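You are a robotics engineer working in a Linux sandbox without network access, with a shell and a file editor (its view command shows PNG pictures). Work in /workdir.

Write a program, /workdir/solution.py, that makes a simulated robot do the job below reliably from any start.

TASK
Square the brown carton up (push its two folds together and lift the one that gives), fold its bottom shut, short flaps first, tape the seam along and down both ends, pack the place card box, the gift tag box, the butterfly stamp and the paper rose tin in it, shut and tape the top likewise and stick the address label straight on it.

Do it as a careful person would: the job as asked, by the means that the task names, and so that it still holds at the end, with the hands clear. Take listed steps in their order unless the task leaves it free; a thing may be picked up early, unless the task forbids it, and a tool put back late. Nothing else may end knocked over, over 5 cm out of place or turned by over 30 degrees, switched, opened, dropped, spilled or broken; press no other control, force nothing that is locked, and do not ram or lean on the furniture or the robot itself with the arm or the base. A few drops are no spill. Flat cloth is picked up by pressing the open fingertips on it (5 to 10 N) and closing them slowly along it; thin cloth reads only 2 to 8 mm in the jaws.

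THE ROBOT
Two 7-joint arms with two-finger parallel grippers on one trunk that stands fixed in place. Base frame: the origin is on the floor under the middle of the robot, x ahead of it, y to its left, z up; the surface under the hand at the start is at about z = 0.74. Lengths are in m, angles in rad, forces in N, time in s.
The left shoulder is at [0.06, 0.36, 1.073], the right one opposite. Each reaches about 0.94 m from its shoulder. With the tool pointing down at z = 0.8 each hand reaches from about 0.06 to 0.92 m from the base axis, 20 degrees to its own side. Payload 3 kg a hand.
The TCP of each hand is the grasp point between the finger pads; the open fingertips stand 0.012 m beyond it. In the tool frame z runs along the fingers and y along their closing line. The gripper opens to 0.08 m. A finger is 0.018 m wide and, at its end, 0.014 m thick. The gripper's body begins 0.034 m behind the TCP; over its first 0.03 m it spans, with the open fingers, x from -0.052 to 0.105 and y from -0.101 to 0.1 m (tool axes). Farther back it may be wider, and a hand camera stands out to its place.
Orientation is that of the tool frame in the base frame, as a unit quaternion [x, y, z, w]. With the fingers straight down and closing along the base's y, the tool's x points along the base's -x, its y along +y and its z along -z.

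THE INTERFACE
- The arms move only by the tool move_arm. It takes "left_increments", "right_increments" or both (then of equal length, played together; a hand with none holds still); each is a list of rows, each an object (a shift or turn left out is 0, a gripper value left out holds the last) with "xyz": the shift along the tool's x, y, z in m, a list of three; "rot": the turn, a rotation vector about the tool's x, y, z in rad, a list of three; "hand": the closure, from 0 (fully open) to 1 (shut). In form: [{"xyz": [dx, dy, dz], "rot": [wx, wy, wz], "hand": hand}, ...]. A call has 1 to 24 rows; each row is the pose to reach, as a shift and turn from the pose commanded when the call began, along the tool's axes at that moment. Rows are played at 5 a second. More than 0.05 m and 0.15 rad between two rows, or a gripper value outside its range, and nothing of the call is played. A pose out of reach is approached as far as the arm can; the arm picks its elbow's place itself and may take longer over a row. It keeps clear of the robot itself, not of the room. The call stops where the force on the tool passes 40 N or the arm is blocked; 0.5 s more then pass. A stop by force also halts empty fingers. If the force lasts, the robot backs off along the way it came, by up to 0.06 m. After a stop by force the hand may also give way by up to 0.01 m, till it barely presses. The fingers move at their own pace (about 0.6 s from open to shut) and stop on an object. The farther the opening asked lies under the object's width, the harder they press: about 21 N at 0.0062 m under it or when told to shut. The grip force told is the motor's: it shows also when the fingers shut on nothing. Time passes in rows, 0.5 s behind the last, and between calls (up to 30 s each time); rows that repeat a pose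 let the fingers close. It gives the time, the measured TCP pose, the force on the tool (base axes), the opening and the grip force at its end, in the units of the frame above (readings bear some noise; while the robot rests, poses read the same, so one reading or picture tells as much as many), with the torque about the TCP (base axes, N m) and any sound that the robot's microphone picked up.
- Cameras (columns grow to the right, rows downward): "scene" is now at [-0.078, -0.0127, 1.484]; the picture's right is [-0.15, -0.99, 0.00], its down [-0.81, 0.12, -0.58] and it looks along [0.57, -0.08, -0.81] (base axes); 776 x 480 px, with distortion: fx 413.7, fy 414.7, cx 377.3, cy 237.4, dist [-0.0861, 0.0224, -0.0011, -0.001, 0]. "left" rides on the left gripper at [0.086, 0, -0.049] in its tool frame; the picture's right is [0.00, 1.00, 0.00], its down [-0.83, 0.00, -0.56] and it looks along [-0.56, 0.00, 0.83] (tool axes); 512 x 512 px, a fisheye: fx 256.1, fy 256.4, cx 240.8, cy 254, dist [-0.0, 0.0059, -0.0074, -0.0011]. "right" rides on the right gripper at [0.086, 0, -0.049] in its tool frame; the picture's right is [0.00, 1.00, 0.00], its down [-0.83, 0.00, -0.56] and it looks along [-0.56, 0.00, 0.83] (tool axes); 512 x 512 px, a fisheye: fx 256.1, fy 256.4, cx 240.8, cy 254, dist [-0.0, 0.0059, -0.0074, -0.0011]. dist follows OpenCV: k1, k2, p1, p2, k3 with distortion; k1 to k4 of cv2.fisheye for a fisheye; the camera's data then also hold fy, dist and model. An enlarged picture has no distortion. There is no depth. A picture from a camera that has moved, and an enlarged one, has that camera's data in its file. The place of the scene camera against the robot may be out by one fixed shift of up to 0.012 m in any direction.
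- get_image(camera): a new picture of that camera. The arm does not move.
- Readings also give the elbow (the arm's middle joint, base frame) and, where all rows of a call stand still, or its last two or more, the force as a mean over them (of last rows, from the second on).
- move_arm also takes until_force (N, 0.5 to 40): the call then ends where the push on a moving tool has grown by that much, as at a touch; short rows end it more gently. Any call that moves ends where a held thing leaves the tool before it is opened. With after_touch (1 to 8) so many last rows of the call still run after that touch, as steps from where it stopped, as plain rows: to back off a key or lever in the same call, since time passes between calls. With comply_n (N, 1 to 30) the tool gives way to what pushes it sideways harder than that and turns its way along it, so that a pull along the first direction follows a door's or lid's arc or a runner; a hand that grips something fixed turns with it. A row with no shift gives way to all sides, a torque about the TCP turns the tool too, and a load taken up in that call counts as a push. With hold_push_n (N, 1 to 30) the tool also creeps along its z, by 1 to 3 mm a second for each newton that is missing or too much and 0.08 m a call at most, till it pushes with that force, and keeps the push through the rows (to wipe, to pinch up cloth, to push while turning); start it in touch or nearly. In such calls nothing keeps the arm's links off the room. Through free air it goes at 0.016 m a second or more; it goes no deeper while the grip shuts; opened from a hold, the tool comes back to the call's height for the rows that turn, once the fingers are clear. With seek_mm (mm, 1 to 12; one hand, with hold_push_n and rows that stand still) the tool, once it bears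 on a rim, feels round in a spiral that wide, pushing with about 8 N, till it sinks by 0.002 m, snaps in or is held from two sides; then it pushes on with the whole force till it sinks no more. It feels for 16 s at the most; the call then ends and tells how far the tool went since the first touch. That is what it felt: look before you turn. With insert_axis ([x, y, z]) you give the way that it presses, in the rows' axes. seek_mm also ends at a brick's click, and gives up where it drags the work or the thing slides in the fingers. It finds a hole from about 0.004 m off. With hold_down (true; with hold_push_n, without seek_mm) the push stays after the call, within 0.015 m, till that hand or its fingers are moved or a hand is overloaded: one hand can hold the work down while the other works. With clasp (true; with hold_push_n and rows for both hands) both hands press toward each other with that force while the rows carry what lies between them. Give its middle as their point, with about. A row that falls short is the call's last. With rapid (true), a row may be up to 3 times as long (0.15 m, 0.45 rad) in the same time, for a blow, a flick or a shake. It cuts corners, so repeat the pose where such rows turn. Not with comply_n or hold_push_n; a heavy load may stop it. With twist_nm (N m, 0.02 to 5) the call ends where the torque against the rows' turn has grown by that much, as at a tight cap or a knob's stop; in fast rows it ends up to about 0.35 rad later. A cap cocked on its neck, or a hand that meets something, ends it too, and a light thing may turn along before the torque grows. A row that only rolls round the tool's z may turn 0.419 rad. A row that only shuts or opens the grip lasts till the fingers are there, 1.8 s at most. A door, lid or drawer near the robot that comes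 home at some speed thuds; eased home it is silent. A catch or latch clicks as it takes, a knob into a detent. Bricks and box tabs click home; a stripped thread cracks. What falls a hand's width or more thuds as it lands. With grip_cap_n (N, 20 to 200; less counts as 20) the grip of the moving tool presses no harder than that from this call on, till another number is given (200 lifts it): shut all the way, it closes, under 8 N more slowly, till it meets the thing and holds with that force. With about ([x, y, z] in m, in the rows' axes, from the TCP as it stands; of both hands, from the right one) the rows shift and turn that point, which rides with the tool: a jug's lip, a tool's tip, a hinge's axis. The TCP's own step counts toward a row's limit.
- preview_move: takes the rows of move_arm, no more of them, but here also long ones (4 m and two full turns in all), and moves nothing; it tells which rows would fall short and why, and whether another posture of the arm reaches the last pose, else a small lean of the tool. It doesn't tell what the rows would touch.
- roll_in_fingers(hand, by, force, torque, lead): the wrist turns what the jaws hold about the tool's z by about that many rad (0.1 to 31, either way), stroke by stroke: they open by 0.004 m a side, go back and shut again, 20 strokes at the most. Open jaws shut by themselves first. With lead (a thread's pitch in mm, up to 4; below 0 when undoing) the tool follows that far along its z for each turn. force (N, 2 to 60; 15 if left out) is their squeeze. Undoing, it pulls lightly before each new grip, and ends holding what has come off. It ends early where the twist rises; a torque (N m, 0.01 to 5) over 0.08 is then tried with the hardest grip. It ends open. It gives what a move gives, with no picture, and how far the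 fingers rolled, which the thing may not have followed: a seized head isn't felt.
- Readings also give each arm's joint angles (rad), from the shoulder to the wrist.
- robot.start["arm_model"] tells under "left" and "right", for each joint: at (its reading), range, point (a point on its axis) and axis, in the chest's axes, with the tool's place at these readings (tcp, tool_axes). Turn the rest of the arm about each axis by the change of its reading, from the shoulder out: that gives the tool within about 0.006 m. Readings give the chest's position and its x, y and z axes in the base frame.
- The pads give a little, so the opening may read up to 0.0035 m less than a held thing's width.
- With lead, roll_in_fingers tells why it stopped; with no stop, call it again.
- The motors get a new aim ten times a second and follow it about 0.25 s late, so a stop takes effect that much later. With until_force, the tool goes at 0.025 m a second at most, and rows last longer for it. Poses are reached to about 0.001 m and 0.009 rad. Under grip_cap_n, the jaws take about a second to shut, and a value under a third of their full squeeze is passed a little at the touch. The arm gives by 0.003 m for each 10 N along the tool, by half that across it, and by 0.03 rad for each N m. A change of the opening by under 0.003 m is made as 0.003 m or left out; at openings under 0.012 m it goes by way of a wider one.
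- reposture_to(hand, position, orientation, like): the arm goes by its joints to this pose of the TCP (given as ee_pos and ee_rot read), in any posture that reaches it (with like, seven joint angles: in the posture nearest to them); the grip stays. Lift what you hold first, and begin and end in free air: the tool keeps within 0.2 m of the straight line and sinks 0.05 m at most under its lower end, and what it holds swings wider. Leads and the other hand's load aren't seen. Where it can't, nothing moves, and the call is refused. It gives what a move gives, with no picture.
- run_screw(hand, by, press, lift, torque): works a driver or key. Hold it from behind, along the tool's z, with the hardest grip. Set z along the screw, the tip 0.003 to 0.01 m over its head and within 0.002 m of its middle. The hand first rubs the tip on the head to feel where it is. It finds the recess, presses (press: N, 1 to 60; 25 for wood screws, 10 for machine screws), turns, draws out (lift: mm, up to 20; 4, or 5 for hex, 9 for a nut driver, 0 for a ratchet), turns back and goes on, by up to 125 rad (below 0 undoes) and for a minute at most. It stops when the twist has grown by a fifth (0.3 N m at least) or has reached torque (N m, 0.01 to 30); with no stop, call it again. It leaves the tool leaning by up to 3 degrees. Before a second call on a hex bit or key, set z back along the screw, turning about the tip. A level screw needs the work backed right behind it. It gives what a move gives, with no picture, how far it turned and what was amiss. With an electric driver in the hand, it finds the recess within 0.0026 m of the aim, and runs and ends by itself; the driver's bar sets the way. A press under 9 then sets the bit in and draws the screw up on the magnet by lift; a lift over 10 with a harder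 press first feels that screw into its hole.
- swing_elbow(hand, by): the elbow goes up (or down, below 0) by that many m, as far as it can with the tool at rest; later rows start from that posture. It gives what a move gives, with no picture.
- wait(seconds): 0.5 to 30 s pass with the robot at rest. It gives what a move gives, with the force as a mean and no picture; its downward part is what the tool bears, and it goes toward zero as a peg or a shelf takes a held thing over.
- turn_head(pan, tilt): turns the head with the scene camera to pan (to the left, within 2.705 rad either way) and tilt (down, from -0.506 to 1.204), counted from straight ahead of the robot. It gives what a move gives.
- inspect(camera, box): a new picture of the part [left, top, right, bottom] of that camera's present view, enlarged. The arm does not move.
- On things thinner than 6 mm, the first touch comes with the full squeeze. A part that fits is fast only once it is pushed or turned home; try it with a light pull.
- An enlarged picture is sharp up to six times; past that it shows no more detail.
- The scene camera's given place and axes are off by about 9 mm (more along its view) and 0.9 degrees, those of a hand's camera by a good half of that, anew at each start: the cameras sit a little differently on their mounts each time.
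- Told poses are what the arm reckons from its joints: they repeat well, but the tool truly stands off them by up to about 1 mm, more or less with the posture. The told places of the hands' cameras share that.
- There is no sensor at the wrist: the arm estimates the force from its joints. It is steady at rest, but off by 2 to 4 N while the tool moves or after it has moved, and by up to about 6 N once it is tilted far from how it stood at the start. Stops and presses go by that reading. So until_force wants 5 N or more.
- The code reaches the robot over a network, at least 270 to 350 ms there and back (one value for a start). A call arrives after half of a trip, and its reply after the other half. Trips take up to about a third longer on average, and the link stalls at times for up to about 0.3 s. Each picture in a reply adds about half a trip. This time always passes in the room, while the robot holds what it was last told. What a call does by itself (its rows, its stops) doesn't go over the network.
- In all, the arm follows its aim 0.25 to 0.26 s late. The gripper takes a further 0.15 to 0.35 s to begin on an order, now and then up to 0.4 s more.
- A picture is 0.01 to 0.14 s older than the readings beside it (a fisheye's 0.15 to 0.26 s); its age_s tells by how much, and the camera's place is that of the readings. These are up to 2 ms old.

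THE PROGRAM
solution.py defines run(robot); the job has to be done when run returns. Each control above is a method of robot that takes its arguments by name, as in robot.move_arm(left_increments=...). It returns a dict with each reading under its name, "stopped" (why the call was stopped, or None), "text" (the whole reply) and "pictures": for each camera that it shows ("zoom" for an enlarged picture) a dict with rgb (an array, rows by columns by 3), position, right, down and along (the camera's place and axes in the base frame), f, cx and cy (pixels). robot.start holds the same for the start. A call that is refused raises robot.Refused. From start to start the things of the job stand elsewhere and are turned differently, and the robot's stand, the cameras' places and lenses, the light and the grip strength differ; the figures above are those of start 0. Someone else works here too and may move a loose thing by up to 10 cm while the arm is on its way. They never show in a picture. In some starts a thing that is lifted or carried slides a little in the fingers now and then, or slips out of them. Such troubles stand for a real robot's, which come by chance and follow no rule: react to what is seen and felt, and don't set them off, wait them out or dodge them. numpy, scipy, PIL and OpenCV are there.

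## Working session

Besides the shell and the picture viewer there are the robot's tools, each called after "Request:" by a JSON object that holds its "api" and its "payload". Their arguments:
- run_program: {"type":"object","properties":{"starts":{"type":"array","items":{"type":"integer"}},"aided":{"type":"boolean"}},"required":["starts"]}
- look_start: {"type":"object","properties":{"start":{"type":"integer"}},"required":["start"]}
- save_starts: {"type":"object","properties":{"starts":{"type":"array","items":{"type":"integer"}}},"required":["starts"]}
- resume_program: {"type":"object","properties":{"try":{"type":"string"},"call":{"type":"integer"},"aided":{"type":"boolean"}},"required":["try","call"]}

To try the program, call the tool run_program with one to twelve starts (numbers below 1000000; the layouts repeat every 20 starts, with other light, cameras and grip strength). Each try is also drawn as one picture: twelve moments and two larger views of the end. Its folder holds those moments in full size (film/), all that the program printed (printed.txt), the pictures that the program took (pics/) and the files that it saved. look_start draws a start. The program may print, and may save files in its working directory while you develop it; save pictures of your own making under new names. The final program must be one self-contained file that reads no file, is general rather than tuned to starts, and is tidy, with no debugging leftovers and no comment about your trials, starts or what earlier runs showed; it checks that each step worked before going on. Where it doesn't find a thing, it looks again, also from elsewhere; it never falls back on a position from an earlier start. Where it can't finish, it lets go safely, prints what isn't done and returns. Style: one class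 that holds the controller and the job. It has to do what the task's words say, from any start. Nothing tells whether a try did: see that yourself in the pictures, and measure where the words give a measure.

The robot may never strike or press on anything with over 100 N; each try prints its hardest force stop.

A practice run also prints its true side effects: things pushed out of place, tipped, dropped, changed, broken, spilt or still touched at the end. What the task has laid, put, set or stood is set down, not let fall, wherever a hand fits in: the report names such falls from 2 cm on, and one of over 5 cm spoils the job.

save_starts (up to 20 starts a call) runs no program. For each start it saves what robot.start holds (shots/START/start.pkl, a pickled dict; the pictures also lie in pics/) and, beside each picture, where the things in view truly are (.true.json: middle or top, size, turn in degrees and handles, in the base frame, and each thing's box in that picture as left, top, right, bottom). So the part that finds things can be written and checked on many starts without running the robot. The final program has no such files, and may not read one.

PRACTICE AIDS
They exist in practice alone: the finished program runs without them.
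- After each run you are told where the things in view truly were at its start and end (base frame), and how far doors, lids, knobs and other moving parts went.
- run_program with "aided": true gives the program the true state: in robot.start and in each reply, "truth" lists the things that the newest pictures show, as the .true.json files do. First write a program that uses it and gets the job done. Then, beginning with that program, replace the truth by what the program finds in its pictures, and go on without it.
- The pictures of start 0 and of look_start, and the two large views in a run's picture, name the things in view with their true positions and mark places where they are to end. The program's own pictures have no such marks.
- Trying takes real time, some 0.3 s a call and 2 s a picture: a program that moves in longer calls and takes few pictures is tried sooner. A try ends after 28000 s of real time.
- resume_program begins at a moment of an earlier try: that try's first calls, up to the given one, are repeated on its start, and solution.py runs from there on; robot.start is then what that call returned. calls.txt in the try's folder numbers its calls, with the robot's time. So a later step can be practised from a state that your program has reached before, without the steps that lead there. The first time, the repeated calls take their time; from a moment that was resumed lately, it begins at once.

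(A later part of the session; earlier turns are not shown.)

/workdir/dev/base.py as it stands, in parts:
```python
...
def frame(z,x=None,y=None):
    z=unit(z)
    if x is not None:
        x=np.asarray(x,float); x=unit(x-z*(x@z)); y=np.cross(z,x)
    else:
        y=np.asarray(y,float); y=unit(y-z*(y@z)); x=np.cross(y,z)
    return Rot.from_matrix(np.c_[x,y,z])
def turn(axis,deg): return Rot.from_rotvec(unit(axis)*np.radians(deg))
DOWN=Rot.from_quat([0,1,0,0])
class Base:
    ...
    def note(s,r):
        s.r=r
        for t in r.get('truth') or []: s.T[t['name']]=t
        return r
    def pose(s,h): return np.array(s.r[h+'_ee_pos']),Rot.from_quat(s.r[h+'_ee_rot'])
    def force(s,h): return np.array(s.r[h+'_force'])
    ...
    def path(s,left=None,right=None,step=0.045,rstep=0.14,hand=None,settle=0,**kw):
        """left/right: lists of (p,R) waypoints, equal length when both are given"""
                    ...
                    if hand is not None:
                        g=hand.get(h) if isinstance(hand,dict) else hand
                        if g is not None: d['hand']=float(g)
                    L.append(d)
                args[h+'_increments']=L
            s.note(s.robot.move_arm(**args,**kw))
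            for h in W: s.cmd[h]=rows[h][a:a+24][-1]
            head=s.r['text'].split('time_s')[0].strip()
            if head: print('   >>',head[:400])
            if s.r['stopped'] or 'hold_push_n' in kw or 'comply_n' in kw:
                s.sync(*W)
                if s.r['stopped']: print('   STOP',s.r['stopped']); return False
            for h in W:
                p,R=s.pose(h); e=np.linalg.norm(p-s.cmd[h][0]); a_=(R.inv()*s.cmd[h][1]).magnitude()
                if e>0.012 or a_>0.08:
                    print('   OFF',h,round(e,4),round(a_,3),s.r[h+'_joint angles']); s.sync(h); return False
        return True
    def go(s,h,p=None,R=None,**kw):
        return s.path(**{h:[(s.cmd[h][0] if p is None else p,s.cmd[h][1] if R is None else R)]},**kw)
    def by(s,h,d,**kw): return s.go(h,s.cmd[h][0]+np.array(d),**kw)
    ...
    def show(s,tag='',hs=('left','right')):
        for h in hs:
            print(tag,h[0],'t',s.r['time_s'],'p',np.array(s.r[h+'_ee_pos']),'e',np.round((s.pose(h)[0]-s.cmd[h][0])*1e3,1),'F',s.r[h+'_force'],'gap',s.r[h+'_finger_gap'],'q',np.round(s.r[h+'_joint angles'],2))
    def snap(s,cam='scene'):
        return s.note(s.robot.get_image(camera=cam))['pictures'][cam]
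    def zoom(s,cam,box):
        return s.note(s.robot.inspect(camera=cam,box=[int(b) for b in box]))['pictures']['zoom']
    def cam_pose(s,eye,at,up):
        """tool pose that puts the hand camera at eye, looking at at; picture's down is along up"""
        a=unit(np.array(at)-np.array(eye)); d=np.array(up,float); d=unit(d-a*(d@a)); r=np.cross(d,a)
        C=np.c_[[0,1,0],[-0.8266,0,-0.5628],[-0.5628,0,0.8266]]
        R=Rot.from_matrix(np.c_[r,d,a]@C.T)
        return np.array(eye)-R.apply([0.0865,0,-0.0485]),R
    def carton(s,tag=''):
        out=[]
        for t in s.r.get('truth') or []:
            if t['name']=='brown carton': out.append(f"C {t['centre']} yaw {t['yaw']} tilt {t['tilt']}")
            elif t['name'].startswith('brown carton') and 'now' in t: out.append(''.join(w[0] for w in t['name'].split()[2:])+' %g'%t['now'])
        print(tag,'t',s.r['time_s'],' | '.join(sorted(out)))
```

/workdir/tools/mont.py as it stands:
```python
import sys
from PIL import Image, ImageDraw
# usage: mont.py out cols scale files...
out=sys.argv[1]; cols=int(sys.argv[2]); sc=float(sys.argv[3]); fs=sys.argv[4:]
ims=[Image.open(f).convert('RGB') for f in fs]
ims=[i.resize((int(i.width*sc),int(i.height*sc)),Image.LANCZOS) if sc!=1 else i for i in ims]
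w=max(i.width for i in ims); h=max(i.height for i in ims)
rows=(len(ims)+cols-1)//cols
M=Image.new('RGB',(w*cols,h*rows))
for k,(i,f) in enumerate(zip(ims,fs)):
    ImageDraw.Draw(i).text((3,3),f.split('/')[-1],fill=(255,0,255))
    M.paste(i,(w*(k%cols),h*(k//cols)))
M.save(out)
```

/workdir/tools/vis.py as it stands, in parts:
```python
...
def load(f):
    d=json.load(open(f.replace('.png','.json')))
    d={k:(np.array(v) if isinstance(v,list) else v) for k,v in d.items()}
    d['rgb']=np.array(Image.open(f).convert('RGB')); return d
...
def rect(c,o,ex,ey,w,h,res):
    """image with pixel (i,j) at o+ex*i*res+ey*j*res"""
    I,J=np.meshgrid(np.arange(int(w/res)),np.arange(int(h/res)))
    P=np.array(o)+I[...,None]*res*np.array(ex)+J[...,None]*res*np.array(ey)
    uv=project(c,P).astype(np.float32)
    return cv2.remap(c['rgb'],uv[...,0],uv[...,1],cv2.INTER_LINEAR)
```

Request:
{"api": "run_program", "payload": {"starts": [7], "aided": true}}

```text
start 7: the program crashed; ended at 31 s after 14 calls; force stops 2, the hardest at 40 N; side effects: none; picture: runs/004_start7/film.png
truly, at the start (base frame, m): brown carton middle [0.51, 0.07, 0.742], turned -90.0 degrees; place card box middle [0.523, 0.368, 0.762], turned 101.0 degrees; brown carton inside top [0.465, 0.07, 0.818], turned -90.0 degrees; gift tag box middle [0.502, 0.46, 0.76], turned 101.0 degrees; butterfly stamp middle [0.653, 0.393, 0.759], turned 106.0 degrees; paper rose tin middle [0.635, 0.486, 0.762], turned 101.0 degrees; address label middle [0.544, -0.435, 0.815], turned -90.0 degrees; carton leaflet middle [0.83, -0.02, 0.873], turned -90.0 degrees; brown carton back top flap middle [0.599, -0.08, 0.751], turned to 0.0 degrees (shut 90.0, open 0.0); brown carton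 back wall middle [0.51, -0.08, 0.751], turned to 178.0 degrees (shut 90.0, open 0.0); red parcel tape gun middle [0.53, -0.29, 0.769], turned 0.0 degrees; order board middle [0.575, 0.426, 0.743], turned 101.0 degrees; brown carton front top flap middle [0.599, 0.07, 0.742], turned to 0.0 degrees (shut 90.0, open 0.0); brown carton back bottom flap middle [0.421, -0.08, 0.751], turned to 0.0 degrees (shut 90.0, open 0.0); brown carton left top flap middle [0.595, 0.105, 0.748], turned to 0.0 degrees (shut 90.0, open 0.0); brown carton left bottom flap middle [0.425, 0.105, 0.748], turned to 0.0 degrees (shut 90.0, open 0.0)
truly, at the end (base frame, m): brown carton middle [0.51, 0.07, 0.742], turned -90.0 degrees; place card box middle [0.523, 0.368, 0.762], turned 101.0 degrees; brown carton inside top [0.465, 0.07, 0.818], turned -90.0 degrees; gift tag box middle [0.502, 0.46, 0.76], turned 101.0 degrees; butterfly stamp middle [0.653, 0.393, 0.759], turned 106.0 degrees; paper rose tin middle [0.635, 0.486, 0.762], turned 101.0 degrees; address label middle [0.544, -0.435, 0.815], turned -90.0 degrees; brown carton left wall middle [0.51, 0.105, 0.748], turned to 2.0 degrees (shut 90.0, open 0.0); red parcel tape gun middle [0.53, -0.29, 0.769], turned 0.0 degrees; brown carton left bottom flap middle [0.425, 0.105, 0.748], turned to 0.0 degrees (shut 90.0, open 0.0); brown carton left top flap middle [0.595, 0.105, 0.748], turned to 0.0 degrees (shut 90.0, open 0.0); brown carton back wall middle [0.51, -0.08, 0.751], turned to 178.0 degrees (shut 90.0, open 0.0); brown carton back bottom flap middle [0.421, -0.08, 0.751], turned to 0.0 degrees (shut 90.0, open 0.0); brown carton front bottom flap middle [0.421, 0.07, 0.742], turned to 0.0 degrees (shut 90.0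, open 0.0); brown carton front top flap middle [0.599, 0.07, 0.742], turned to 0.0 degrees (shut 90.0, open 0.0); brown carton back top flap middle [0.599, -0.08, 0.751], turned to 0.0 degrees (shut 90.0, open 0.0)
truly, parts that move: brown carton back top flap turns from 90 (shut) to 0 (open) degrees: 0 at the start, 0 to 0 on the way, 0 at the end; brown carton back wall turns from 90 (shut) to 0 (open) degrees: 178 at the start, 178 to 178 on the way, 178 at the end; brown carton front top flap turns from 90 (shut) to 0 (open) degrees: 0 at the start, 0 to 0 on the way, 0 at the end; brown carton back bottom flap turns from 90 (shut) to 0 (open) degrees: 0 at the start, 0 to 0 on the way, 0 at the end; brown carton left top flap turns from 90 (shut) to 0 (open) degrees: 0 at the start, 0 to 0 on the way, 0 at the end; brown carton left bottom flap turns from 90 (shut) to 0 (open) degrees: 0 at the start, 0 to 0 on the way, 0 at the end; brown carton left wall turns from 90 (shut) to 0 (open) degrees: 2 at the start, 2 to 2 on the way, 2 at the end; brown carton front bottom flap turns from 90 (shut) to 0 (open) degrees: 0 at the start, 0 to 0 on the way, 0 at the end
 l t 7.4 p [0.5001 0.1199 1.0502] e [ 0.1 -0.1  0.2] F [1.1, -1.9, -2.9] gap 0.0801 q [ 0.03 -0.13  0.46  2.26  0.07  1.    0.45]
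 r t 7.4 p [ 0.5001 -0.1599  1.1203] e [0.1 0.1 0.3] F [-4.4, 0.0, -0.6] gap 0.0801 q [ 0.18 -0.11 -0.2   2.46  1.55  1.57  0.78]
 l t 11.6 p [0.5    0.1194 1.05  ] e [ 0.  -0.6  0. ] F [0.8, -0.9, -0.8] gap 0.0238 q [ 0.13 -0.12  0.36  2.26  0.05  1.   -1.11]
 r t 11.6 p [ 0.5001 -0.1598  1.1203] e [0.1 0.2 0.3] F [-4.2, 0.0, -0.6] gap 0.0801 q [ 0.18 -0.11 -0.2   2.46  1.55  1.57  0.78]
 l t 17.9 p [0.4999 0.1199 1.0501] e [-0.1 -0.1  0.1] F [1.1, -2.3, -0.9] gap 0.0 q [-0.03 -0.13  0.52  2.26  0.08  1.    2.02]
 r t 17.9 p [ 0.5001 -0.1598  1.1203] e [0.1 0.2 0.3] F [-4.3, -0.1, -0.7] gap 0.0801 q [ 0.18 -0.11 -0.2   2.46  1.55  1.57  0.78]
 l t 23.4 p [0.5104 0.2    0.7998] e [ 0.4  0.  -0.2] F [0.2, 1.4, 0.2] gap 0.0556 q [ 0.09  0.36  0.22  2.45 -0.22  0.34  2.07]
 r t 23.4 p [ 0.4903 -0.2082  0.8299] e [ 0.3 -0.2 -0.1] F [-0.5, 0.3, 1.3] gap 0.0 q [ 0.12  0.22  0.2   2.54 -0.11  0.38  1.99]
   STOP stopped in row 2 (left hand): the force on the tool passed its limit at 40 N (the readings are from after the stop); the commanded pose is now the measured one
touch l t 26.4 p [0.51   0.1988 0.7523] e [0. 0. 0.] F [2.6, -1.2, 0.5] gap 0.0556 q [ 0.22  0.49  0.09  2.42 -0.18  0.24  2.04]
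   STOP stopped in row 2 (right hand): the force on the tool passed its limit at 40 N (the readings are from after the stop); the commanded pose is now the measured one
touch r t 30.6 p [ 0.4902 -0.2078  0.7526] e [0. 0. 0.] F [0.5, 0.8, 1.3] gap 0.0 q [ 0.33  0.46  0.01  2.49 -0.    0.19  1.91]
Traceback (most recent call last):
  File "solution.py", line 111, in run
    s.snap(); s.carton()
              ~~~~~~~~^^
  File "solution.py", line 88, in carton
    print(tag,'t',s.r['time_s'],' | '.join(sorted(out)))
                  ~~~^^^^^^^^^^
KeyError: 'time_s'
```

```bash
cd /workdir; ls runs/004_start7/pics/*.png; python3 tools/mont.py /tmp/a.png 3 1 runs/004_start7/pics/*zoom.png; ls runs/004_start7/film
```

```text
runs/004_start7/pics/000_left.png
runs/004_start7/pics/000_right.png
runs/004_start7/pics/000_scene.png
runs/004_start7/pics/004_zoom.png
runs/004_start7/pics/005_right.png
runs/004_start7/pics/007_zoom.png
runs/004_start7/pics/008_right.png
runs/004_start7/pics/011_zoom.png
runs/004_start7/pics/012_scene.png
runs/004_start7/pics/017_scene.png
00_0s.png
01_7s.png
02_7s.png
03_18s.png
04_18s.png
05_19s.png
06_19s.png
07_26s.png
08_26s.png
09_31s.png
10_31s.png
11_31s.png
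```

View /tmp/a.png

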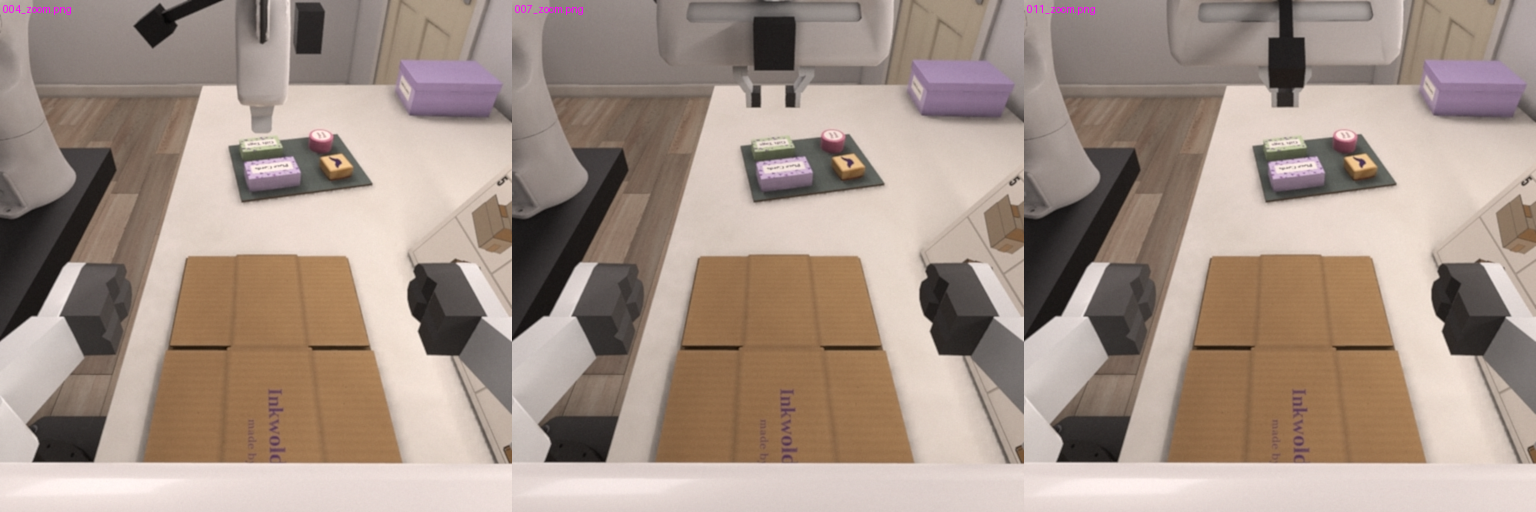

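View /workdir/runs/004_start7/film.png

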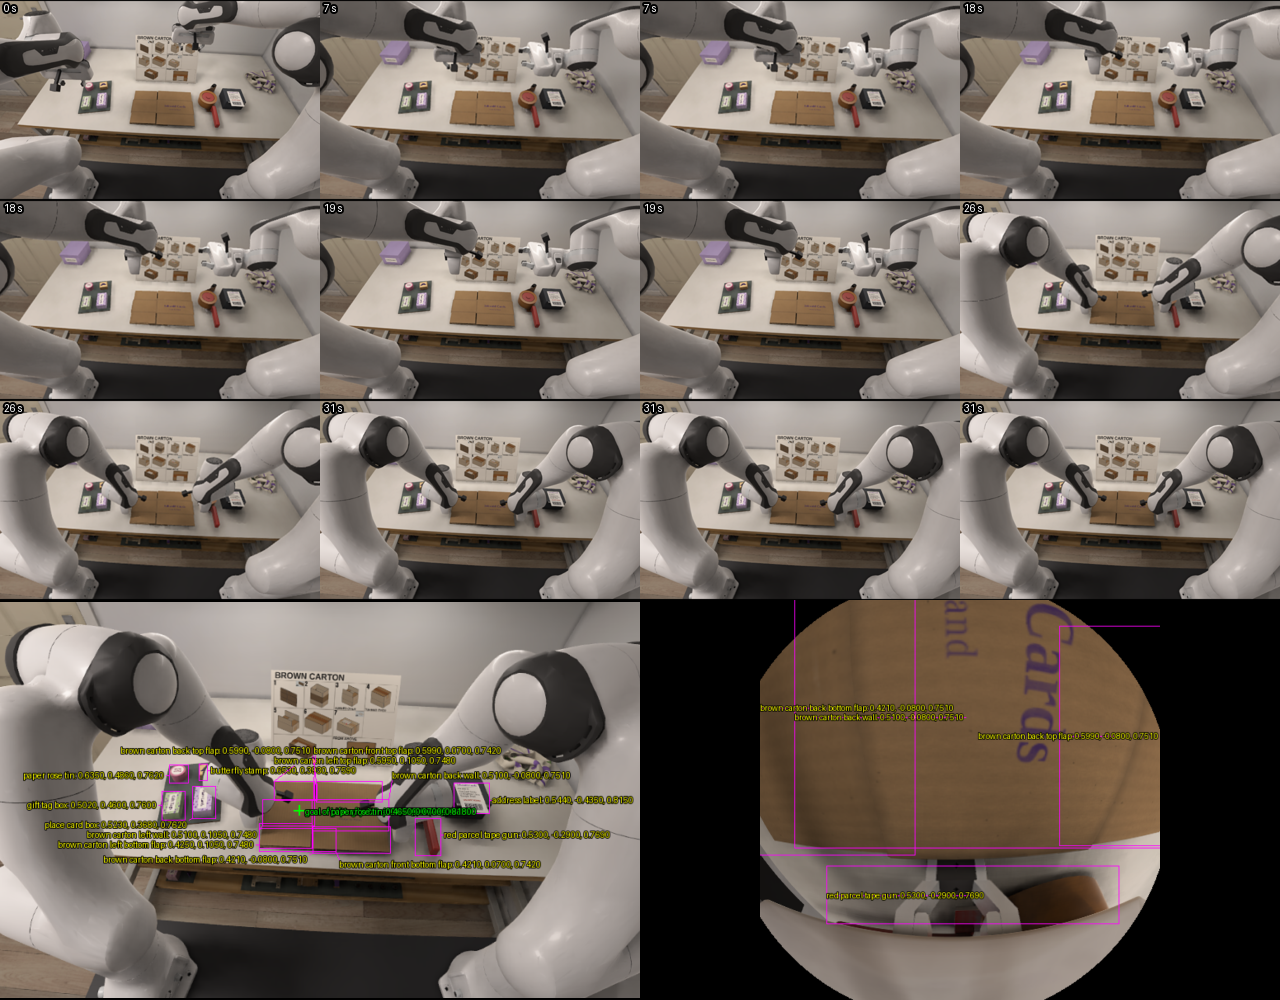

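```bash
cd /workdir; cat > /tmp/g.py <<'EOF'
import sys; sys.path.insert(0,'/workdir/tools')
from vis import *
P='/workdir/runs/004_start7/pics/'
ims=[]
for f in ('005_right.png','008_right.png'):
    c=load(P+f); res=0.0005
    im=rect(c,[0.5-0.16,0.12,1.05+0.3],[1,0,0],[0,0,-1],0.32,0.34,res).copy()
    for x in np.arange(-0.16,0.16,0.02):
        i=int(round((x+0.16)/res)); cv2.line(im,(i,0),(i,680),(0,255,255),1) if abs(x)<1e-6 else cv2.line(im,(i,660),(i,680),(0,255,255),1); cv2.putText(im,'%d'%round(x*1000),(i,655),0,0.35,(0,0,255))
    for z in np.arange(-0.02,0.3,0.02):
        j=int(round((0.3-z)/res)); cv2.line(im,(0,j),(20,j),(0,255,255),1); cv2.putText(im,'%d'%round(z*1000),(22,j),0,0.35,(0,0,255))
    ims.append(im)
Image.fromarray(np.hstack(ims)).save('/tmp/a.png')
EOF
python3 /tmp/g.py
```

```text
(no output)
```

View /tmp/a.png

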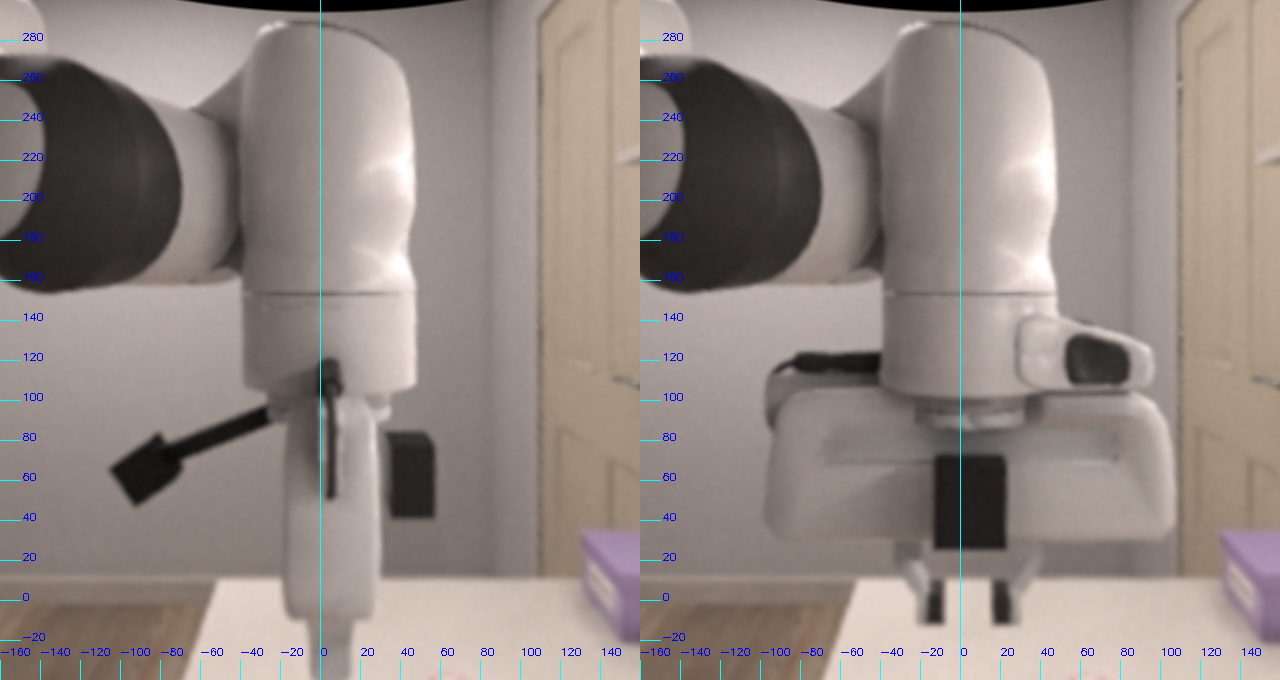

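```bash
cd /workdir; python3 - <<'EOF'
s=open('dev/base.py').read()
s=s.replace("        s.r=r\n        for t in r.get('truth')","        s.r={**s.r,**r}\n        for t in r.get('truth')")
s=s.replace("            if head: print('   >>',head[:400])","            if head and not s.r['stopped']: print('   >>',head[:400])")
open('dev/base.py','w').write(s)
EOF
cat > dev/e3.py <<'EOF'
def run(robot):
    s=Base(robot)
    Rl=frame(-Z,x=Y); Rr=frame(-Z,x=Y)
    Rl=frame(-Z,x=-Y)
    cx=0.51; yl=0.18; yr=-0.19
    s.path(left=[([cx,0.3,1.0],Rl),([cx,yl+0.02,0.8],Rl)],right=[([cx,-0.3,1.05],DOWN),([cx,yr-0.018,0.9],Rr)],hand={'left':0.4,'right':0.4})
    s.path(left=[([cx,yl+0.02,0.7535],Rl)],right=[([cx,yr-0.018,0.7535],Rr)],step=0.02)
    s.show(); s.snap(); s.carton()
    s.go('left',[cx,yl+0.011,0.7535]); s.show(); s.carton()
    for d in (0.012,0.010,0.008,0.006):
        s.go('right',[cx,yr-d,0.7535]); s.show(str(d)); s.carton()
    yh=-0.04
    for a in (5,10,15,25,40,55):
        A=np.radians(a)
        s.go('right',[cx,yh-0.156*np.cos(A)-0.002*np.sin(A),0.7535+0.15*np.sin(A)-0.005*np.sin(A)],step=0.01); s.show(str(a)); s.carton()
    s.snap(); s.carton()
    s.by('right',[0,-0.07,0],step=0.01); robot.wait(seconds=2); s.snap(); s.carton()
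EOF
cat dev/base.py dev/e3.py > solution.py
```

```text
(no output)
```

Request:
{"api": "run_program", "payload": {"starts": [7], "aided": true}}

```text
start 7: the program ran to its end; ended at 28 s after 18 calls; force stops 1, the hardest at 45 N; side effects: none; picture: runs/005_start7/film.png
truly, at the start (base frame, m): brown carton middle [0.51, 0.07, 0.742], turned -90.0 degrees; place card box middle [0.523, 0.368, 0.762], turned 101.0 degrees; brown carton inside top [0.465, 0.07, 0.818], turned -90.0 degrees; gift tag box middle [0.502, 0.46, 0.76], turned 101.0 degrees; butterfly stamp middle [0.653, 0.393, 0.759], turned 106.0 degrees; paper rose tin middle [0.635, 0.486, 0.762], turned 101.0 degrees; address label middle [0.544, -0.435, 0.815], turned -90.0 degrees; carton leaflet middle [0.83, -0.02, 0.873], turned -90.0 degrees; brown carton back top flap middle [0.599, -0.08, 0.751], turned to 0.0 degrees (shut 90.0, open 0.0); brown carton back wall middle [0.51, -0.08, 0.751], turned to 178.0 degrees (shut 90.0, open 0.0); red parcel tape gun middle [0.53, -0.29, 0.769], turned 0.0 degrees; order board middle [0.575, 0.426, 0.743], turned 101.0 degrees; brown carton front top flap middle [0.599, 0.07, 0.742], turned to 0.0 degrees (shut 90.0, open 0.0); brown carton back bottom flap middle [0.421, -0.08, 0.751], turned to 0.0 degrees (shut 90.0, open 0.0); brown carton left top flap middle [0.595, 0.105, 0.748], turned to 0.0 degrees (shut 90.0, open 0.0); brown carton left bottom flap middle [0.425, 0.105, 0.748], turned to 0.0 degrees (shut 90.0, open 0.0)
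truly, at the end (base frame, m): brown carton middle [0.511, 0.082, 0.742], turned -90.0 degrees; place card box middle [0.523, 0.368, 0.762], turned 101.0 degrees; brown carton inside top [0.466, 0.082, 0.819], turned -90.0 degrees; gift tag box middle [0.502, 0.46, 0.76], turned 101.0 degrees; butterfly stamp middle [0.653, 0.393, 0.759], turned 106.0 degrees; paper rose tin middle [0.635, 0.486, 0.762], turned 101.0 degrees; address label middle [0.544, -0.435, 0.815], turned -90.0 degrees; brown carton left wall middle [0.511, 0.118, 0.748], turned to 2.0 degrees (shut 90.0, open 0.0); red parcel tape gun middle [0.53, -0.29, 0.769], turned 0.0 degrees; brown carton left bottom flap middle [0.426, 0.117, 0.748], turned to 0.1 degrees (shut 90.0, open 0.0); brown carton left top flap middle [0.596, 0.118, 0.748], turned to 0.1 degrees (shut 90.0, open 0.0); brown carton front bottom flap middle [0.422, 0.082, 0.742], turned to -0.0 degrees (shut 90.0, open 0.0); brown carton front top flap middle [0.6, 0.083, 0.742], turned to -0.0 degrees (shut 90.0, open 0.0); brown carton back wall middle [0.512, -0.067, 0.751], turned to 178.0 degrees (shut 90.0, open 0.0); brown carton back bottom flap middle [0.423, -0.068, 0.751], turned to 0.3 degrees (shut 90.0, open 0.0); brown carton back top flap middle [0.601, -0.067, 0.751], turned to 0.3 degrees (shut 90.0, open 0.0)
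truly, parts that move: brown carton back top flap turns from 90 (shut) to 0 (open) degrees: 0 at the start, 0 to 0.3 on the way, 0.3 at the end; brown carton back wall turns from 90 (shut) to 0 (open) degrees: 178 at the start, 178 to 178 on the way, 178 at the end; brown carton front top flap turns from 90 (shut) to 0 (open) degrees: 0 at the start, 0 to 0 on the way, -0 at the end; brown carton back bottom flap turns from 90 (shut) to 0 (open) degrees: 0 at the start, 0 to 0.3 on the way, 0.3 at the end; brown carton left top flap turns from 90 (shut) to 0 (open) degrees: 0 at the start, 0 to 0.1 on the way, 0.1 at the end; brown carton left bottom flap turns from 90 (shut) to 0 (open) degrees: 0 at the start, 0 to 0.1 on the way, 0.1 at the end; brown carton left wall turns from 90 (shut) to 0 (open) degrees: 2 at the start, 2 to 2.1 on the way, 2 at the end; brown carton front bottom flap turns from 90 (shut) to 0 (open) degrees: 0 at the start, 0 to 0 on the way, -0 at the end
-1.0, -1.8, 1.2] gap 0.0479 q [ 0.46  0.45 -0.09  2.43  0.13  0.27  1.82]
 t 14.9 C [0.51, 0.072, 0.745] yaw -90.0 tilt 2 | bbf 0 | btf 0 | bw 178 | fbf 0 | ftf 0 | lbf 0 | ltf 0 | lw 2
10 l t 16.1 p [0.5096 0.1917 0.7538] e [-0.4  0.7  0.3] F [-0.2, 3.4, -1.6] gap 0.0479 q [ 0.37  0.48 -0.01  2.42  0.    0.24  1.93]
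10 r t 16.1 p [ 0.51   -0.1949  0.7779] e [ 0.  -0.9 -0.8] F [-0.2, -4.5, 0.9] gap 0.0479 q [ 0.47  0.42 -0.1   2.44  0.13  0.3   1.83]
 t 16.1 C [0.51, 0.073, 0.749] yaw -90.0 tilt 4 | bbf 0 | btf 0 | bw 178 | fbf 0 | ftf 0 | lbf 0 | ltf 0 | lw 2
15 l t 17.3 p [0.5096 0.1927 0.7536] e [-0.4  1.7  0.1] F [-0.6, 4.8, -0.7] gap 0.0479 q [ 0.37  0.48 -0.01  2.42  0.    0.24  1.93]
15 r t 17.3 p [ 0.5099 -0.1933  0.7907] e [-0.1 -2.1 -0.3] F [0.7, -5.7, 1.3] gap 0.0479 q [ 0.48  0.38 -0.11  2.44  0.12  0.33  1.84]
 t 17.3 C [0.51, 0.074, 0.753] yaw -90.0 tilt 6 | bbf 0 | btf 0 | bw 178 | fbf 0 | ftf 0 | lbf 0 | ltf 0 | lw 2
25 l t 18.7 p [0.5099 0.1954 0.7536] e [-0.1  4.4  0.1] F [-0.9, 10.6, 0.5] gap 0.0479 q [ 0.37  0.48 -0.01  2.42  0.    0.24  1.93]
25 r t 18.7 p [ 0.5102 -0.1865  0.8147] e [ 0.2 -4.3 -0.1] F [0.3, -12.2, 2.9] gap 0.0479 q [ 0.51  0.32 -0.13  2.44  0.09  0.39  1.87]
 t 18.7 C [0.51, 0.078, 0.761] yaw -90.0 tilt 10 | bbf 0 | btf 0 | bw 178 | fbf 0 | ftf 0 | lbf 0 | ltf 0 | lw 2
40 l t 20.4 p [0.51   0.2013 0.7535] e [ 0.  10.3  0. ] F [-2.1, 25.8, 1.5] gap 0.0479 q [ 0.36  0.48 -0.02  2.42 -0.    0.24  1.92]
40 r t 20.4 p [ 0.5111 -0.1724  0.8485] e [  1.1 -11.6   1.8] F [-0.4, -31.6, 9.2] gap 0.0479 q [ 0.55  0.24 -0.14  2.43  0.06  0.48  1.92]
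 t 20.4 C [0.51, 0.086, 0.771] yaw -90.0 tilt 16 | bbf 0 | btf 0 | bw 178 | fbf 0 | ftf 0 | lbf 0 | ltf 0 | lw 2.1
   STOP stopped in row 3 (right hand): the force on the tool passed its limit at 45 N (the readings are from after the stop); the commanded pose is now the measured one
55 l t 21.6 p [0.5101 0.2048 0.7538] e [ 0.1 13.8  0.3] F [-1.4, 4.7, 1.1] gap 0.0479 q [ 0.37  0.48 -0.03  2.42 -0.01  0.24  1.92]
55 r t 21.6 p [ 0.5121 -0.1693  0.8555] e [0. 0. 0.] F [0.0, -4.2, 2.7] gap 0.0479 q [ 0.55  0.23 -0.14  2.42  0.05  0.5   1.93]
 t 21.6 C [0.511, 0.089, 0.771] yaw -90.0 tilt 16 | bbf 0 | btf 0 | bw 178 | fbf -0 | ftf 0 | lbf 0 | ltf 0 | lw 2
 t 21.6 C [0.511, 0.089, 0.771] yaw -90.0 tilt 16 | bbf 0 | btf 0 | bw 178 | fbf -0 | ftf 0 | lbf 0 | ltf 0 | lw 2
 t 24.3 C [0.511, 0.082, 0.742] yaw -90.0 tilt 0 | bbf 0.3 | btf 0.3 | bw 178 | fbf -0 | ftf -0 | lbf 0.1 | ltf 0.1 | lw 2
```

```bash
cd /workdir; head -22 runs/005_start7/printed.txt | cut -c1-170; cat > dev/e4.py <<'EOF'
def run(robot):
    s=Base(robot)
    cx=0.51; yl=0.18; yr=-0.19
    for eye,at in [((0.34,0.18,0.79),(0.44,0.18,0.745)),((0.34,0.0,0.79),(0.44,0.0,0.745))]:
        p,R=s.cam_pose(eye,at,Z)
        R=turn(Y,-10)*DOWN
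        p=np.array([0.365,eye[1],0.76])
        s.go('left',p+[0,0,0.1],R); s.go('left',p,R); s.show(hs=['left'])
        c=s.snap('left')
        s.zoom('left',[241-60,330-60,241+60,330+60])
    s.by('left',[0,0,0.1])
    R=frame(-Z,x=-X)
    p=np.array([0.51,0.22,0.76]); R=frame(-Z,x=Y)
    s.go('left',[0.51,0.2,0.9],frame(-Z,x=-X))
    s.go('left',[0.45,0.25,0.9],frame([0.3,0,-1],x=-X))
    s.go('left',[0.44,0.215,0.765],frame([0.0,0,-1],x=-X),hand=1)
    s.snap('left'); s.zoom('left',[100,200,300,400])
EOF
cat dev/base.py dev/e4.py > solution.py
```

```text
 l t 7.9 p [0.5101 0.1998 0.7538] e [ 0.1 -0.2  0.3] F [0.4, -2.4, 0.7] gap 0.0479 q [ 0.33  0.48  0.01  2.42 -0.03  0.24  1.93]
 r t 7.9 p [ 0.5108 -0.2076  0.7535] e [0.8 0.4 0. ] F [0.1, 0.9, 2.0] gap 0.0479 q [ 0.37  0.48 -0.03  2.43  0.06  0.24  1.85]
 t 7.9 C [0.51, 0.07, 0.742] yaw -90.0 tilt 0 | bbf 0 | btf 0 | bw 178 | fbf 0 | ftf 0 | lbf 0 | ltf 0 | lw 2
 l t 9.5 p [0.5096 0.1905 0.7538] e [-0.4 -0.5  0.3] F [-0.5, 0.2, -1.5] gap 0.0479 q [ 0.37  0.48 -0.    2.41  0.    0.24  1.93]
 r t 9.5 p [ 0.5107 -0.2077  0.7535] e [0.7 0.3 0. ] F [0.2, 0.7, 1.7] gap 0.0479 q [ 0.37  0.48 -0.04  2.43  0.06  0.23  1.85]
 t 9.5 C [0.51, 0.07, 0.742] yaw -90.0 tilt 0 | bbf 0 | btf 0 | bw 178 | fbf 0 | ftf 0 | lbf 0 | ltf 0 | lw 2
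0.012 l t 10.5 p [0.5097 0.1904 0.7539] e [-0.3 -0.6  0.4] F [-0.5, 0.0, -1.3] gap 0.0479 q [ 0.37  0.48 -0.01  2.41  0.    0.24  1.93]
0.012 r t 10.5 p [ 0.5102 -0.2019  0.7536] e [0.2 0.1 0.1] F [0.3, 1.2, 1.9] gap 0.0479 q [ 0.39  0.48 -0.04  2.42  0.06  0.24  1.86]
 t 10.5 C [0.51, 0.07, 0.742] yaw -90.0 tilt 0 | bbf 0 | btf 0 | bw 178 | fbf 0 | ftf 0 | lbf 0 | ltf 0 | lw 2
0.01 l t 11.5 p [0.5097 0.1904 0.7539] e [-0.3 -0.6  0.4] F [-0.4, -0.4, -1.5] gap 0.0479 q [ 0.37  0.48 -0.01  2.41  0.    0.24  1.93]
0.01 r t 11.5 p [ 0.5103 -0.1996  0.7535] e [0.3 0.4 0. ] F [-0.4, 0.7, 2.1] gap 0.0479 q [ 0.42  0.48 -0.06  2.42  0.1   0.24  1.84]
 t 11.5 C [0.51, 0.07, 0.742] yaw -90.0 tilt 0 | bbf 0 | btf 0 | bw 178 | fbf 0 | ftf 0 | lbf 0 | ltf 0 | lw 2
0.008 l t 12.5 p [0.5097 0.1904 0.7539] e [-0.3 -0.6  0.4] F [-0.1, -0.4, -1.6] gap 0.0479 q [ 0.37  0.48 -0.01  2.41  0.    0.24  1.93]
0.008 r t 12.5 p [ 0.5103 -0.1979  0.7537] e [0.3 0.1 0.2] F [-0.6, 0.2, 2.2] gap 0.0479 q [ 0.44  0.49 -0.08  2.42  0.14  0.24  1.81]
 t 12.5 C [0.51, 0.071, 0.742] yaw -90.0 tilt 0 | bbf 0 | btf 0 | bw 178 | fbf 0 | ftf 0 | lbf 0 | ltf 0 | lw 2
0.006 l t 13.6 p [0.5096 0.1911 0.7538] e [-0.4  0.1  0.3] F [-0.1, 1.3, -1.4] gap 0.0479 q [ 0.37  0.48 -0.01  2.42  0.    0.24  1.93]
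0.006 r t 13.6 p [ 0.5102 -0.1966  0.7537] e [ 0.2 -0.6  0.2] F [-0.9, -2.3, 2.4] gap 0.0479 q [ 0.45  0.49 -0.08  2.42  0.14  0.24  1.82]
 t 13.6 C [0.51, 0.072, 0.742] yaw -90.0 tilt 0 | bbf 0 | btf 0 | bw 178 | fbf 0 | ftf 0 | lbf 0 | ltf 0 | lw 2
5 l t 14.9 p [0.5095 0.1911 0.7538] e [-0.5  0.1  0.3] F [0.0, 1.8, -1.6] gap 0.0479 q [ 0.37  0.48 -0.01  2.42  0.    0.24  1.93]
5 r t 14.9 p [ 0.5099 -0.1965  0.7662] e [-0.1 -0.9  0.1] F [-1.0, -1.8, 1.2] gap 0.0479 q [ 0.46  0.45 -0.09  2.43  0.13  0.27  1.82]
 t 14.9 C [0.51, 0.072, 0.745] yaw -90.0 tilt 2 | bbf 0 | btf 0 | bw 178 | fbf 0 | ftf 0 | lbf 0 | ltf 0 | lw 2
10 l t 16.1 p [0.5096 0.1917 0.7538] e [-0.4  0.7  0.3] F [-0.2, 3.4, -1.6] gap 0.0479 q [ 0.37  0.48 -0.01  2.42  0.    0.24  1.93]
```

Request:
{"api": "run_program", "payload": {"starts": [7], "aided": true}}

```text
start 7: the program ran to its end; ended at 17 s after 14 calls; force stops 0; side effects: none; picture: runs/006_start7/film.png
truly, at the start (base frame, m): brown carton middle [0.51, 0.07, 0.742], turned -90.0 degrees; place card box middle [0.523, 0.368, 0.762], turned 101.0 degrees; brown carton inside top [0.465, 0.07, 0.818], turned -90.0 degrees; gift tag box middle [0.502, 0.46, 0.76], turned 101.0 degrees; butterfly stamp middle [0.653, 0.393, 0.759], turned 106.0 degrees; paper rose tin middle [0.635, 0.486, 0.762], turned 101.0 degrees; address label middle [0.544, -0.435, 0.815], turned -90.0 degrees; carton leaflet middle [0.83, -0.02, 0.873], turned -90.0 degrees; brown carton back top flap middle [0.599, -0.08, 0.751], turned to 0.0 degrees (shut 90.0, open 0.0); brown carton back wall middle [0.51, -0.08, 0.751], turned to 178.0 degrees (shut 90.0, open 0.0); red parcel tape gun middle [0.53, -0.29, 0.769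], turned 0.0 degrees; order board middle [0.575, 0.426, 0.743], turned 101.0 degrees; brown carton front top flap middle [0.599, 0.07, 0.742], turned to 0.0 degrees (shut 90.0, open 0.0); brown carton back bottom flap middle [0.421, -0.08, 0.751], turned to 0.0 degrees (shut 90.0, open 0.0); brown carton left top flap middle [0.595, 0.105, 0.748], turned to 0.0 degrees (shut 90.0, open 0.0); brown carton left bottom flap middle [0.425, 0.105, 0.748], turned to 0.0 degrees (shut 90.0, open 0.0)
truly, at the end (base frame, m): brown carton middle [0.51, 0.07, 0.742], turned -90.0 degrees; place card box middle [0.523, 0.368, 0.762], turned 101.0 degrees; brown carton inside top [0.465, 0.07, 0.818], turned -90.0 degrees; gift tag box middle [0.502, 0.46, 0.76], turned 101.0 degrees; butterfly stamp middle [0.653, 0.393, 0.759], turned 106.0 degrees; paper rose tin middle [0.635, 0.486, 0.762], turned 101.0 degrees; address label middle [0.544, -0.435, 0.815], turned -90.0 degrees; brown carton left bottom flap middle [0.425, 0.105, 0.748], turned to 0.0 degrees (shut 90.0, open 0.0); brown carton left wall middle [0.51, 0.105, 0.748], turned to 2.0 degrees (shut 90.0, open 0.0); brown carton front bottom flap middle [0.421, 0.07, 0.742], turned to 0.0 degrees (shut 90.0, open 0.0); brown carton left top flap middle [0.595, 0.105, 0.748], turned to 0.0 degrees (shut 90.0, open 0.0); brown carton front top flap middle [0.599, 0.07, 0.742], turned to 0.0 degrees (shut 90.0, open 0.0); order board middle [0.575, 0.426, 0.743], turned 101.0 degrees; brown carton back bottom flap middle [0.421, -0.08, 0.751], turned to 0.0 degrees (shut 90.0, open 0.0); brown carton back wall middle [0.51, -0.08, 0.751], turned to 178.0 degrees (shut 90.0, open 0.0); carton leaflet middle [0.83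, -0.02, 0.873], turned -90.0 degrees
truly, parts that move: brown carton back top flap turns from 90 (shut) to 0 (open) degrees: 0 at the start, 0 to 0 on the way, 0 at the end; brown carton back wall turns from 90 (shut) to 0 (open) degrees: 178 at the start, 178 to 178 on the way, 178 at the end; brown carton front top flap turns from 90 (shut) to 0 (open) degrees: 0 at the start, 0 to 0 on the way, 0 at the end; brown carton back bottom flap turns from 90 (shut) to 0 (open) degrees: 0 at the start, 0 to 0 on the way, 0 at the end; brown carton left top flap turns from 90 (shut) to 0 (open) degrees: 0 at the start, 0 to 0 on the way, 0 at the end; brown carton left bottom flap turns from 90 (shut) to 0 (open) degrees: 0 at the start, 0 to 0 on the way, 0 at the end; brown carton front bottom flap turns from 90 (shut) to 0 (open) degrees: 0 at the start, 0 to 0 on the way, 0 at the end; brown carton left wall turns from 90 (shut) to 0 (open) degrees: 2 at the start, 2 to 2 on the way, 2 at the end
 l t 4.2 p [0.3645 0.1797 0.7593] e [-0.5 -0.3 -0.7] F [-0.4, 0.5, -0.6] gap 0.0801 q [-0.54  0.52  0.8   2.67 -1.79  0.4   1.93]
 l t 8.5 p [ 0.3645 -0.0007  0.7608] e [-0.5 -0.7  0.8] F [-0.2, -0.8, 0.8] gap 0.0801 q [-0.1   0.71  0.84  2.37 -1.46  0.61  1.95]
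```

```bash
cd /workdir; python3 tools/mont.py /tmp/a.png 3 1 $(ls runs/006_start7/pics/*.png | grep -v 000_)
```

```text
(no output)
```

View /tmp/a.png

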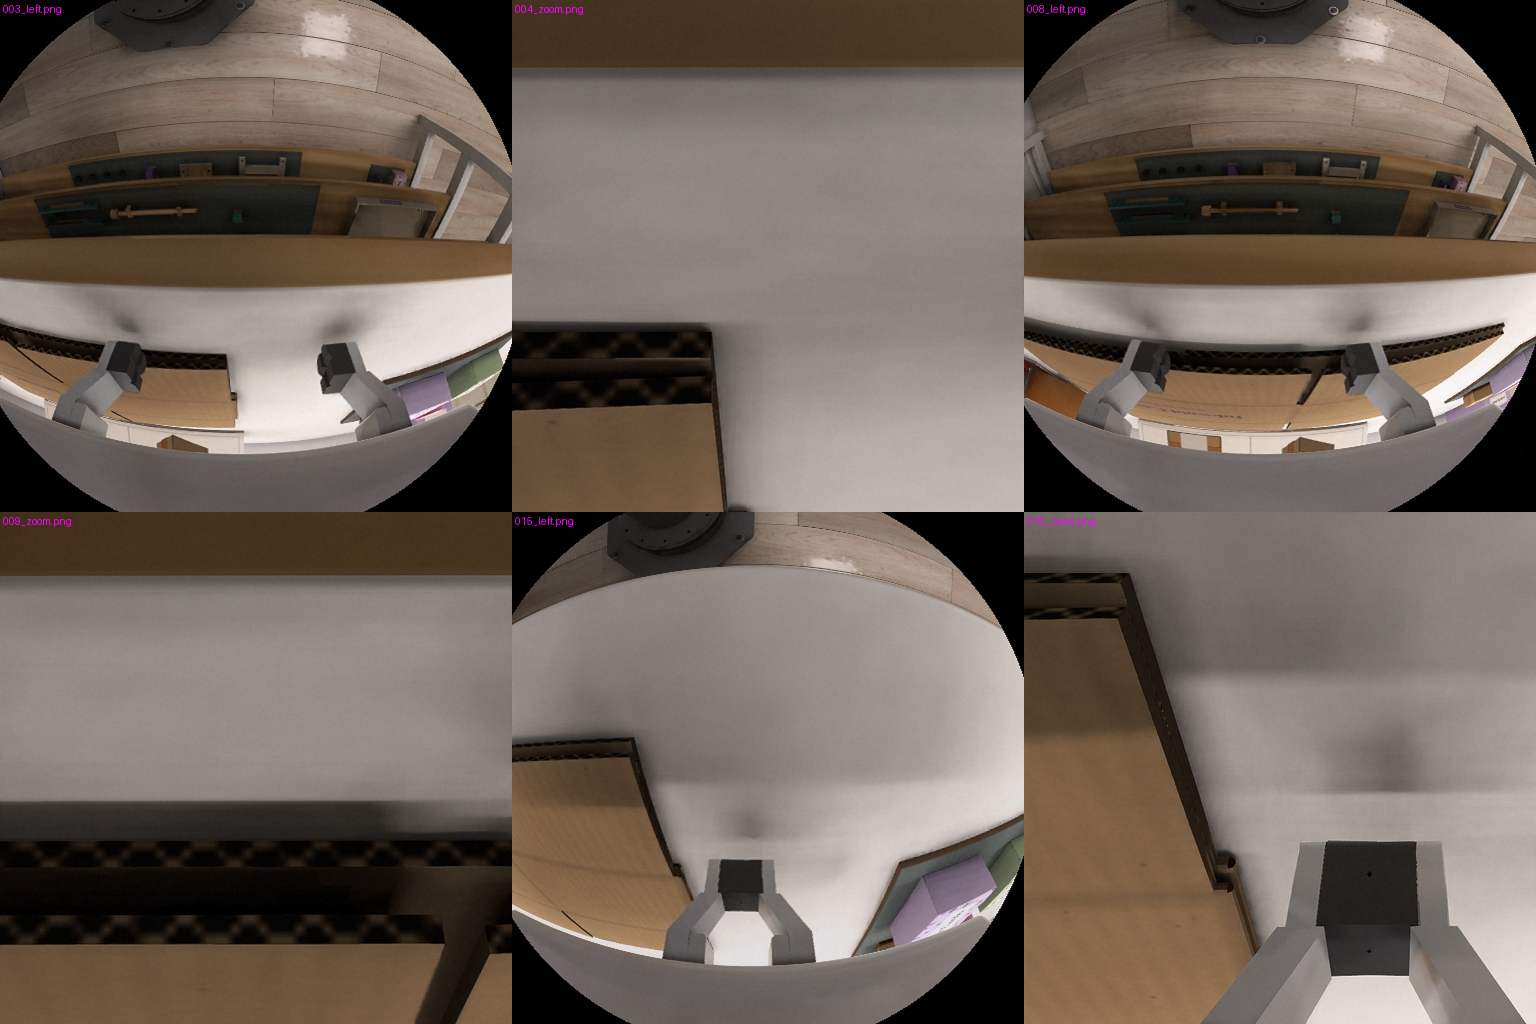

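```bash
cd /workdir; cat > dev/e3.py <<'EOF'
def run(robot):
    s=Base(robot)
    Rr=frame(-Z,x=Y); Rl=frame(-Z,x=-Y)
    cx=0.51; yl=0.18; yr=-0.19
    s.path(left=[([cx,0.3,1.0],Rl),([cx,yl+0.02,0.8],Rl)],right=[([cx,-0.3,1.05],DOWN),([cx,yr-0.018,0.9],Rr)],hand={'left':0.4,'right':0.4})
    s.path(left=[([cx,yl+0.02,0.7535],Rl)],right=[([cx,yr-0.018,0.7535],Rr)],step=0.02)
    s.snap()
    def rep(tag): print(tag,'L',s.pose('left')[0][1:],s.force('left'),'R',s.pose('right')[0][1:],s.force('right'),end=''); s.carton()
    for d in (0,0.002,0.004,0.006,0.008,0.010,0.012):
        s.path(left=[([cx,yl+0.009-d,0.7535],Rl)],right=[([cx,yr-0.009+d,0.7535],Rr)],step=0.005); rep(d)
    d=0.006
    for dz in (0.002,0.005,0.01,0.02,0.03):
        s.path(left=[([cx,yl+0.009-d,0.7535+dz],Rl)],right=[([cx,yr-0.009+d,0.7535],Rr)],step=0.005); rep(dz)
EOF
cat dev/base.py dev/e3.py > solution.py
```

```text
(no output)
```

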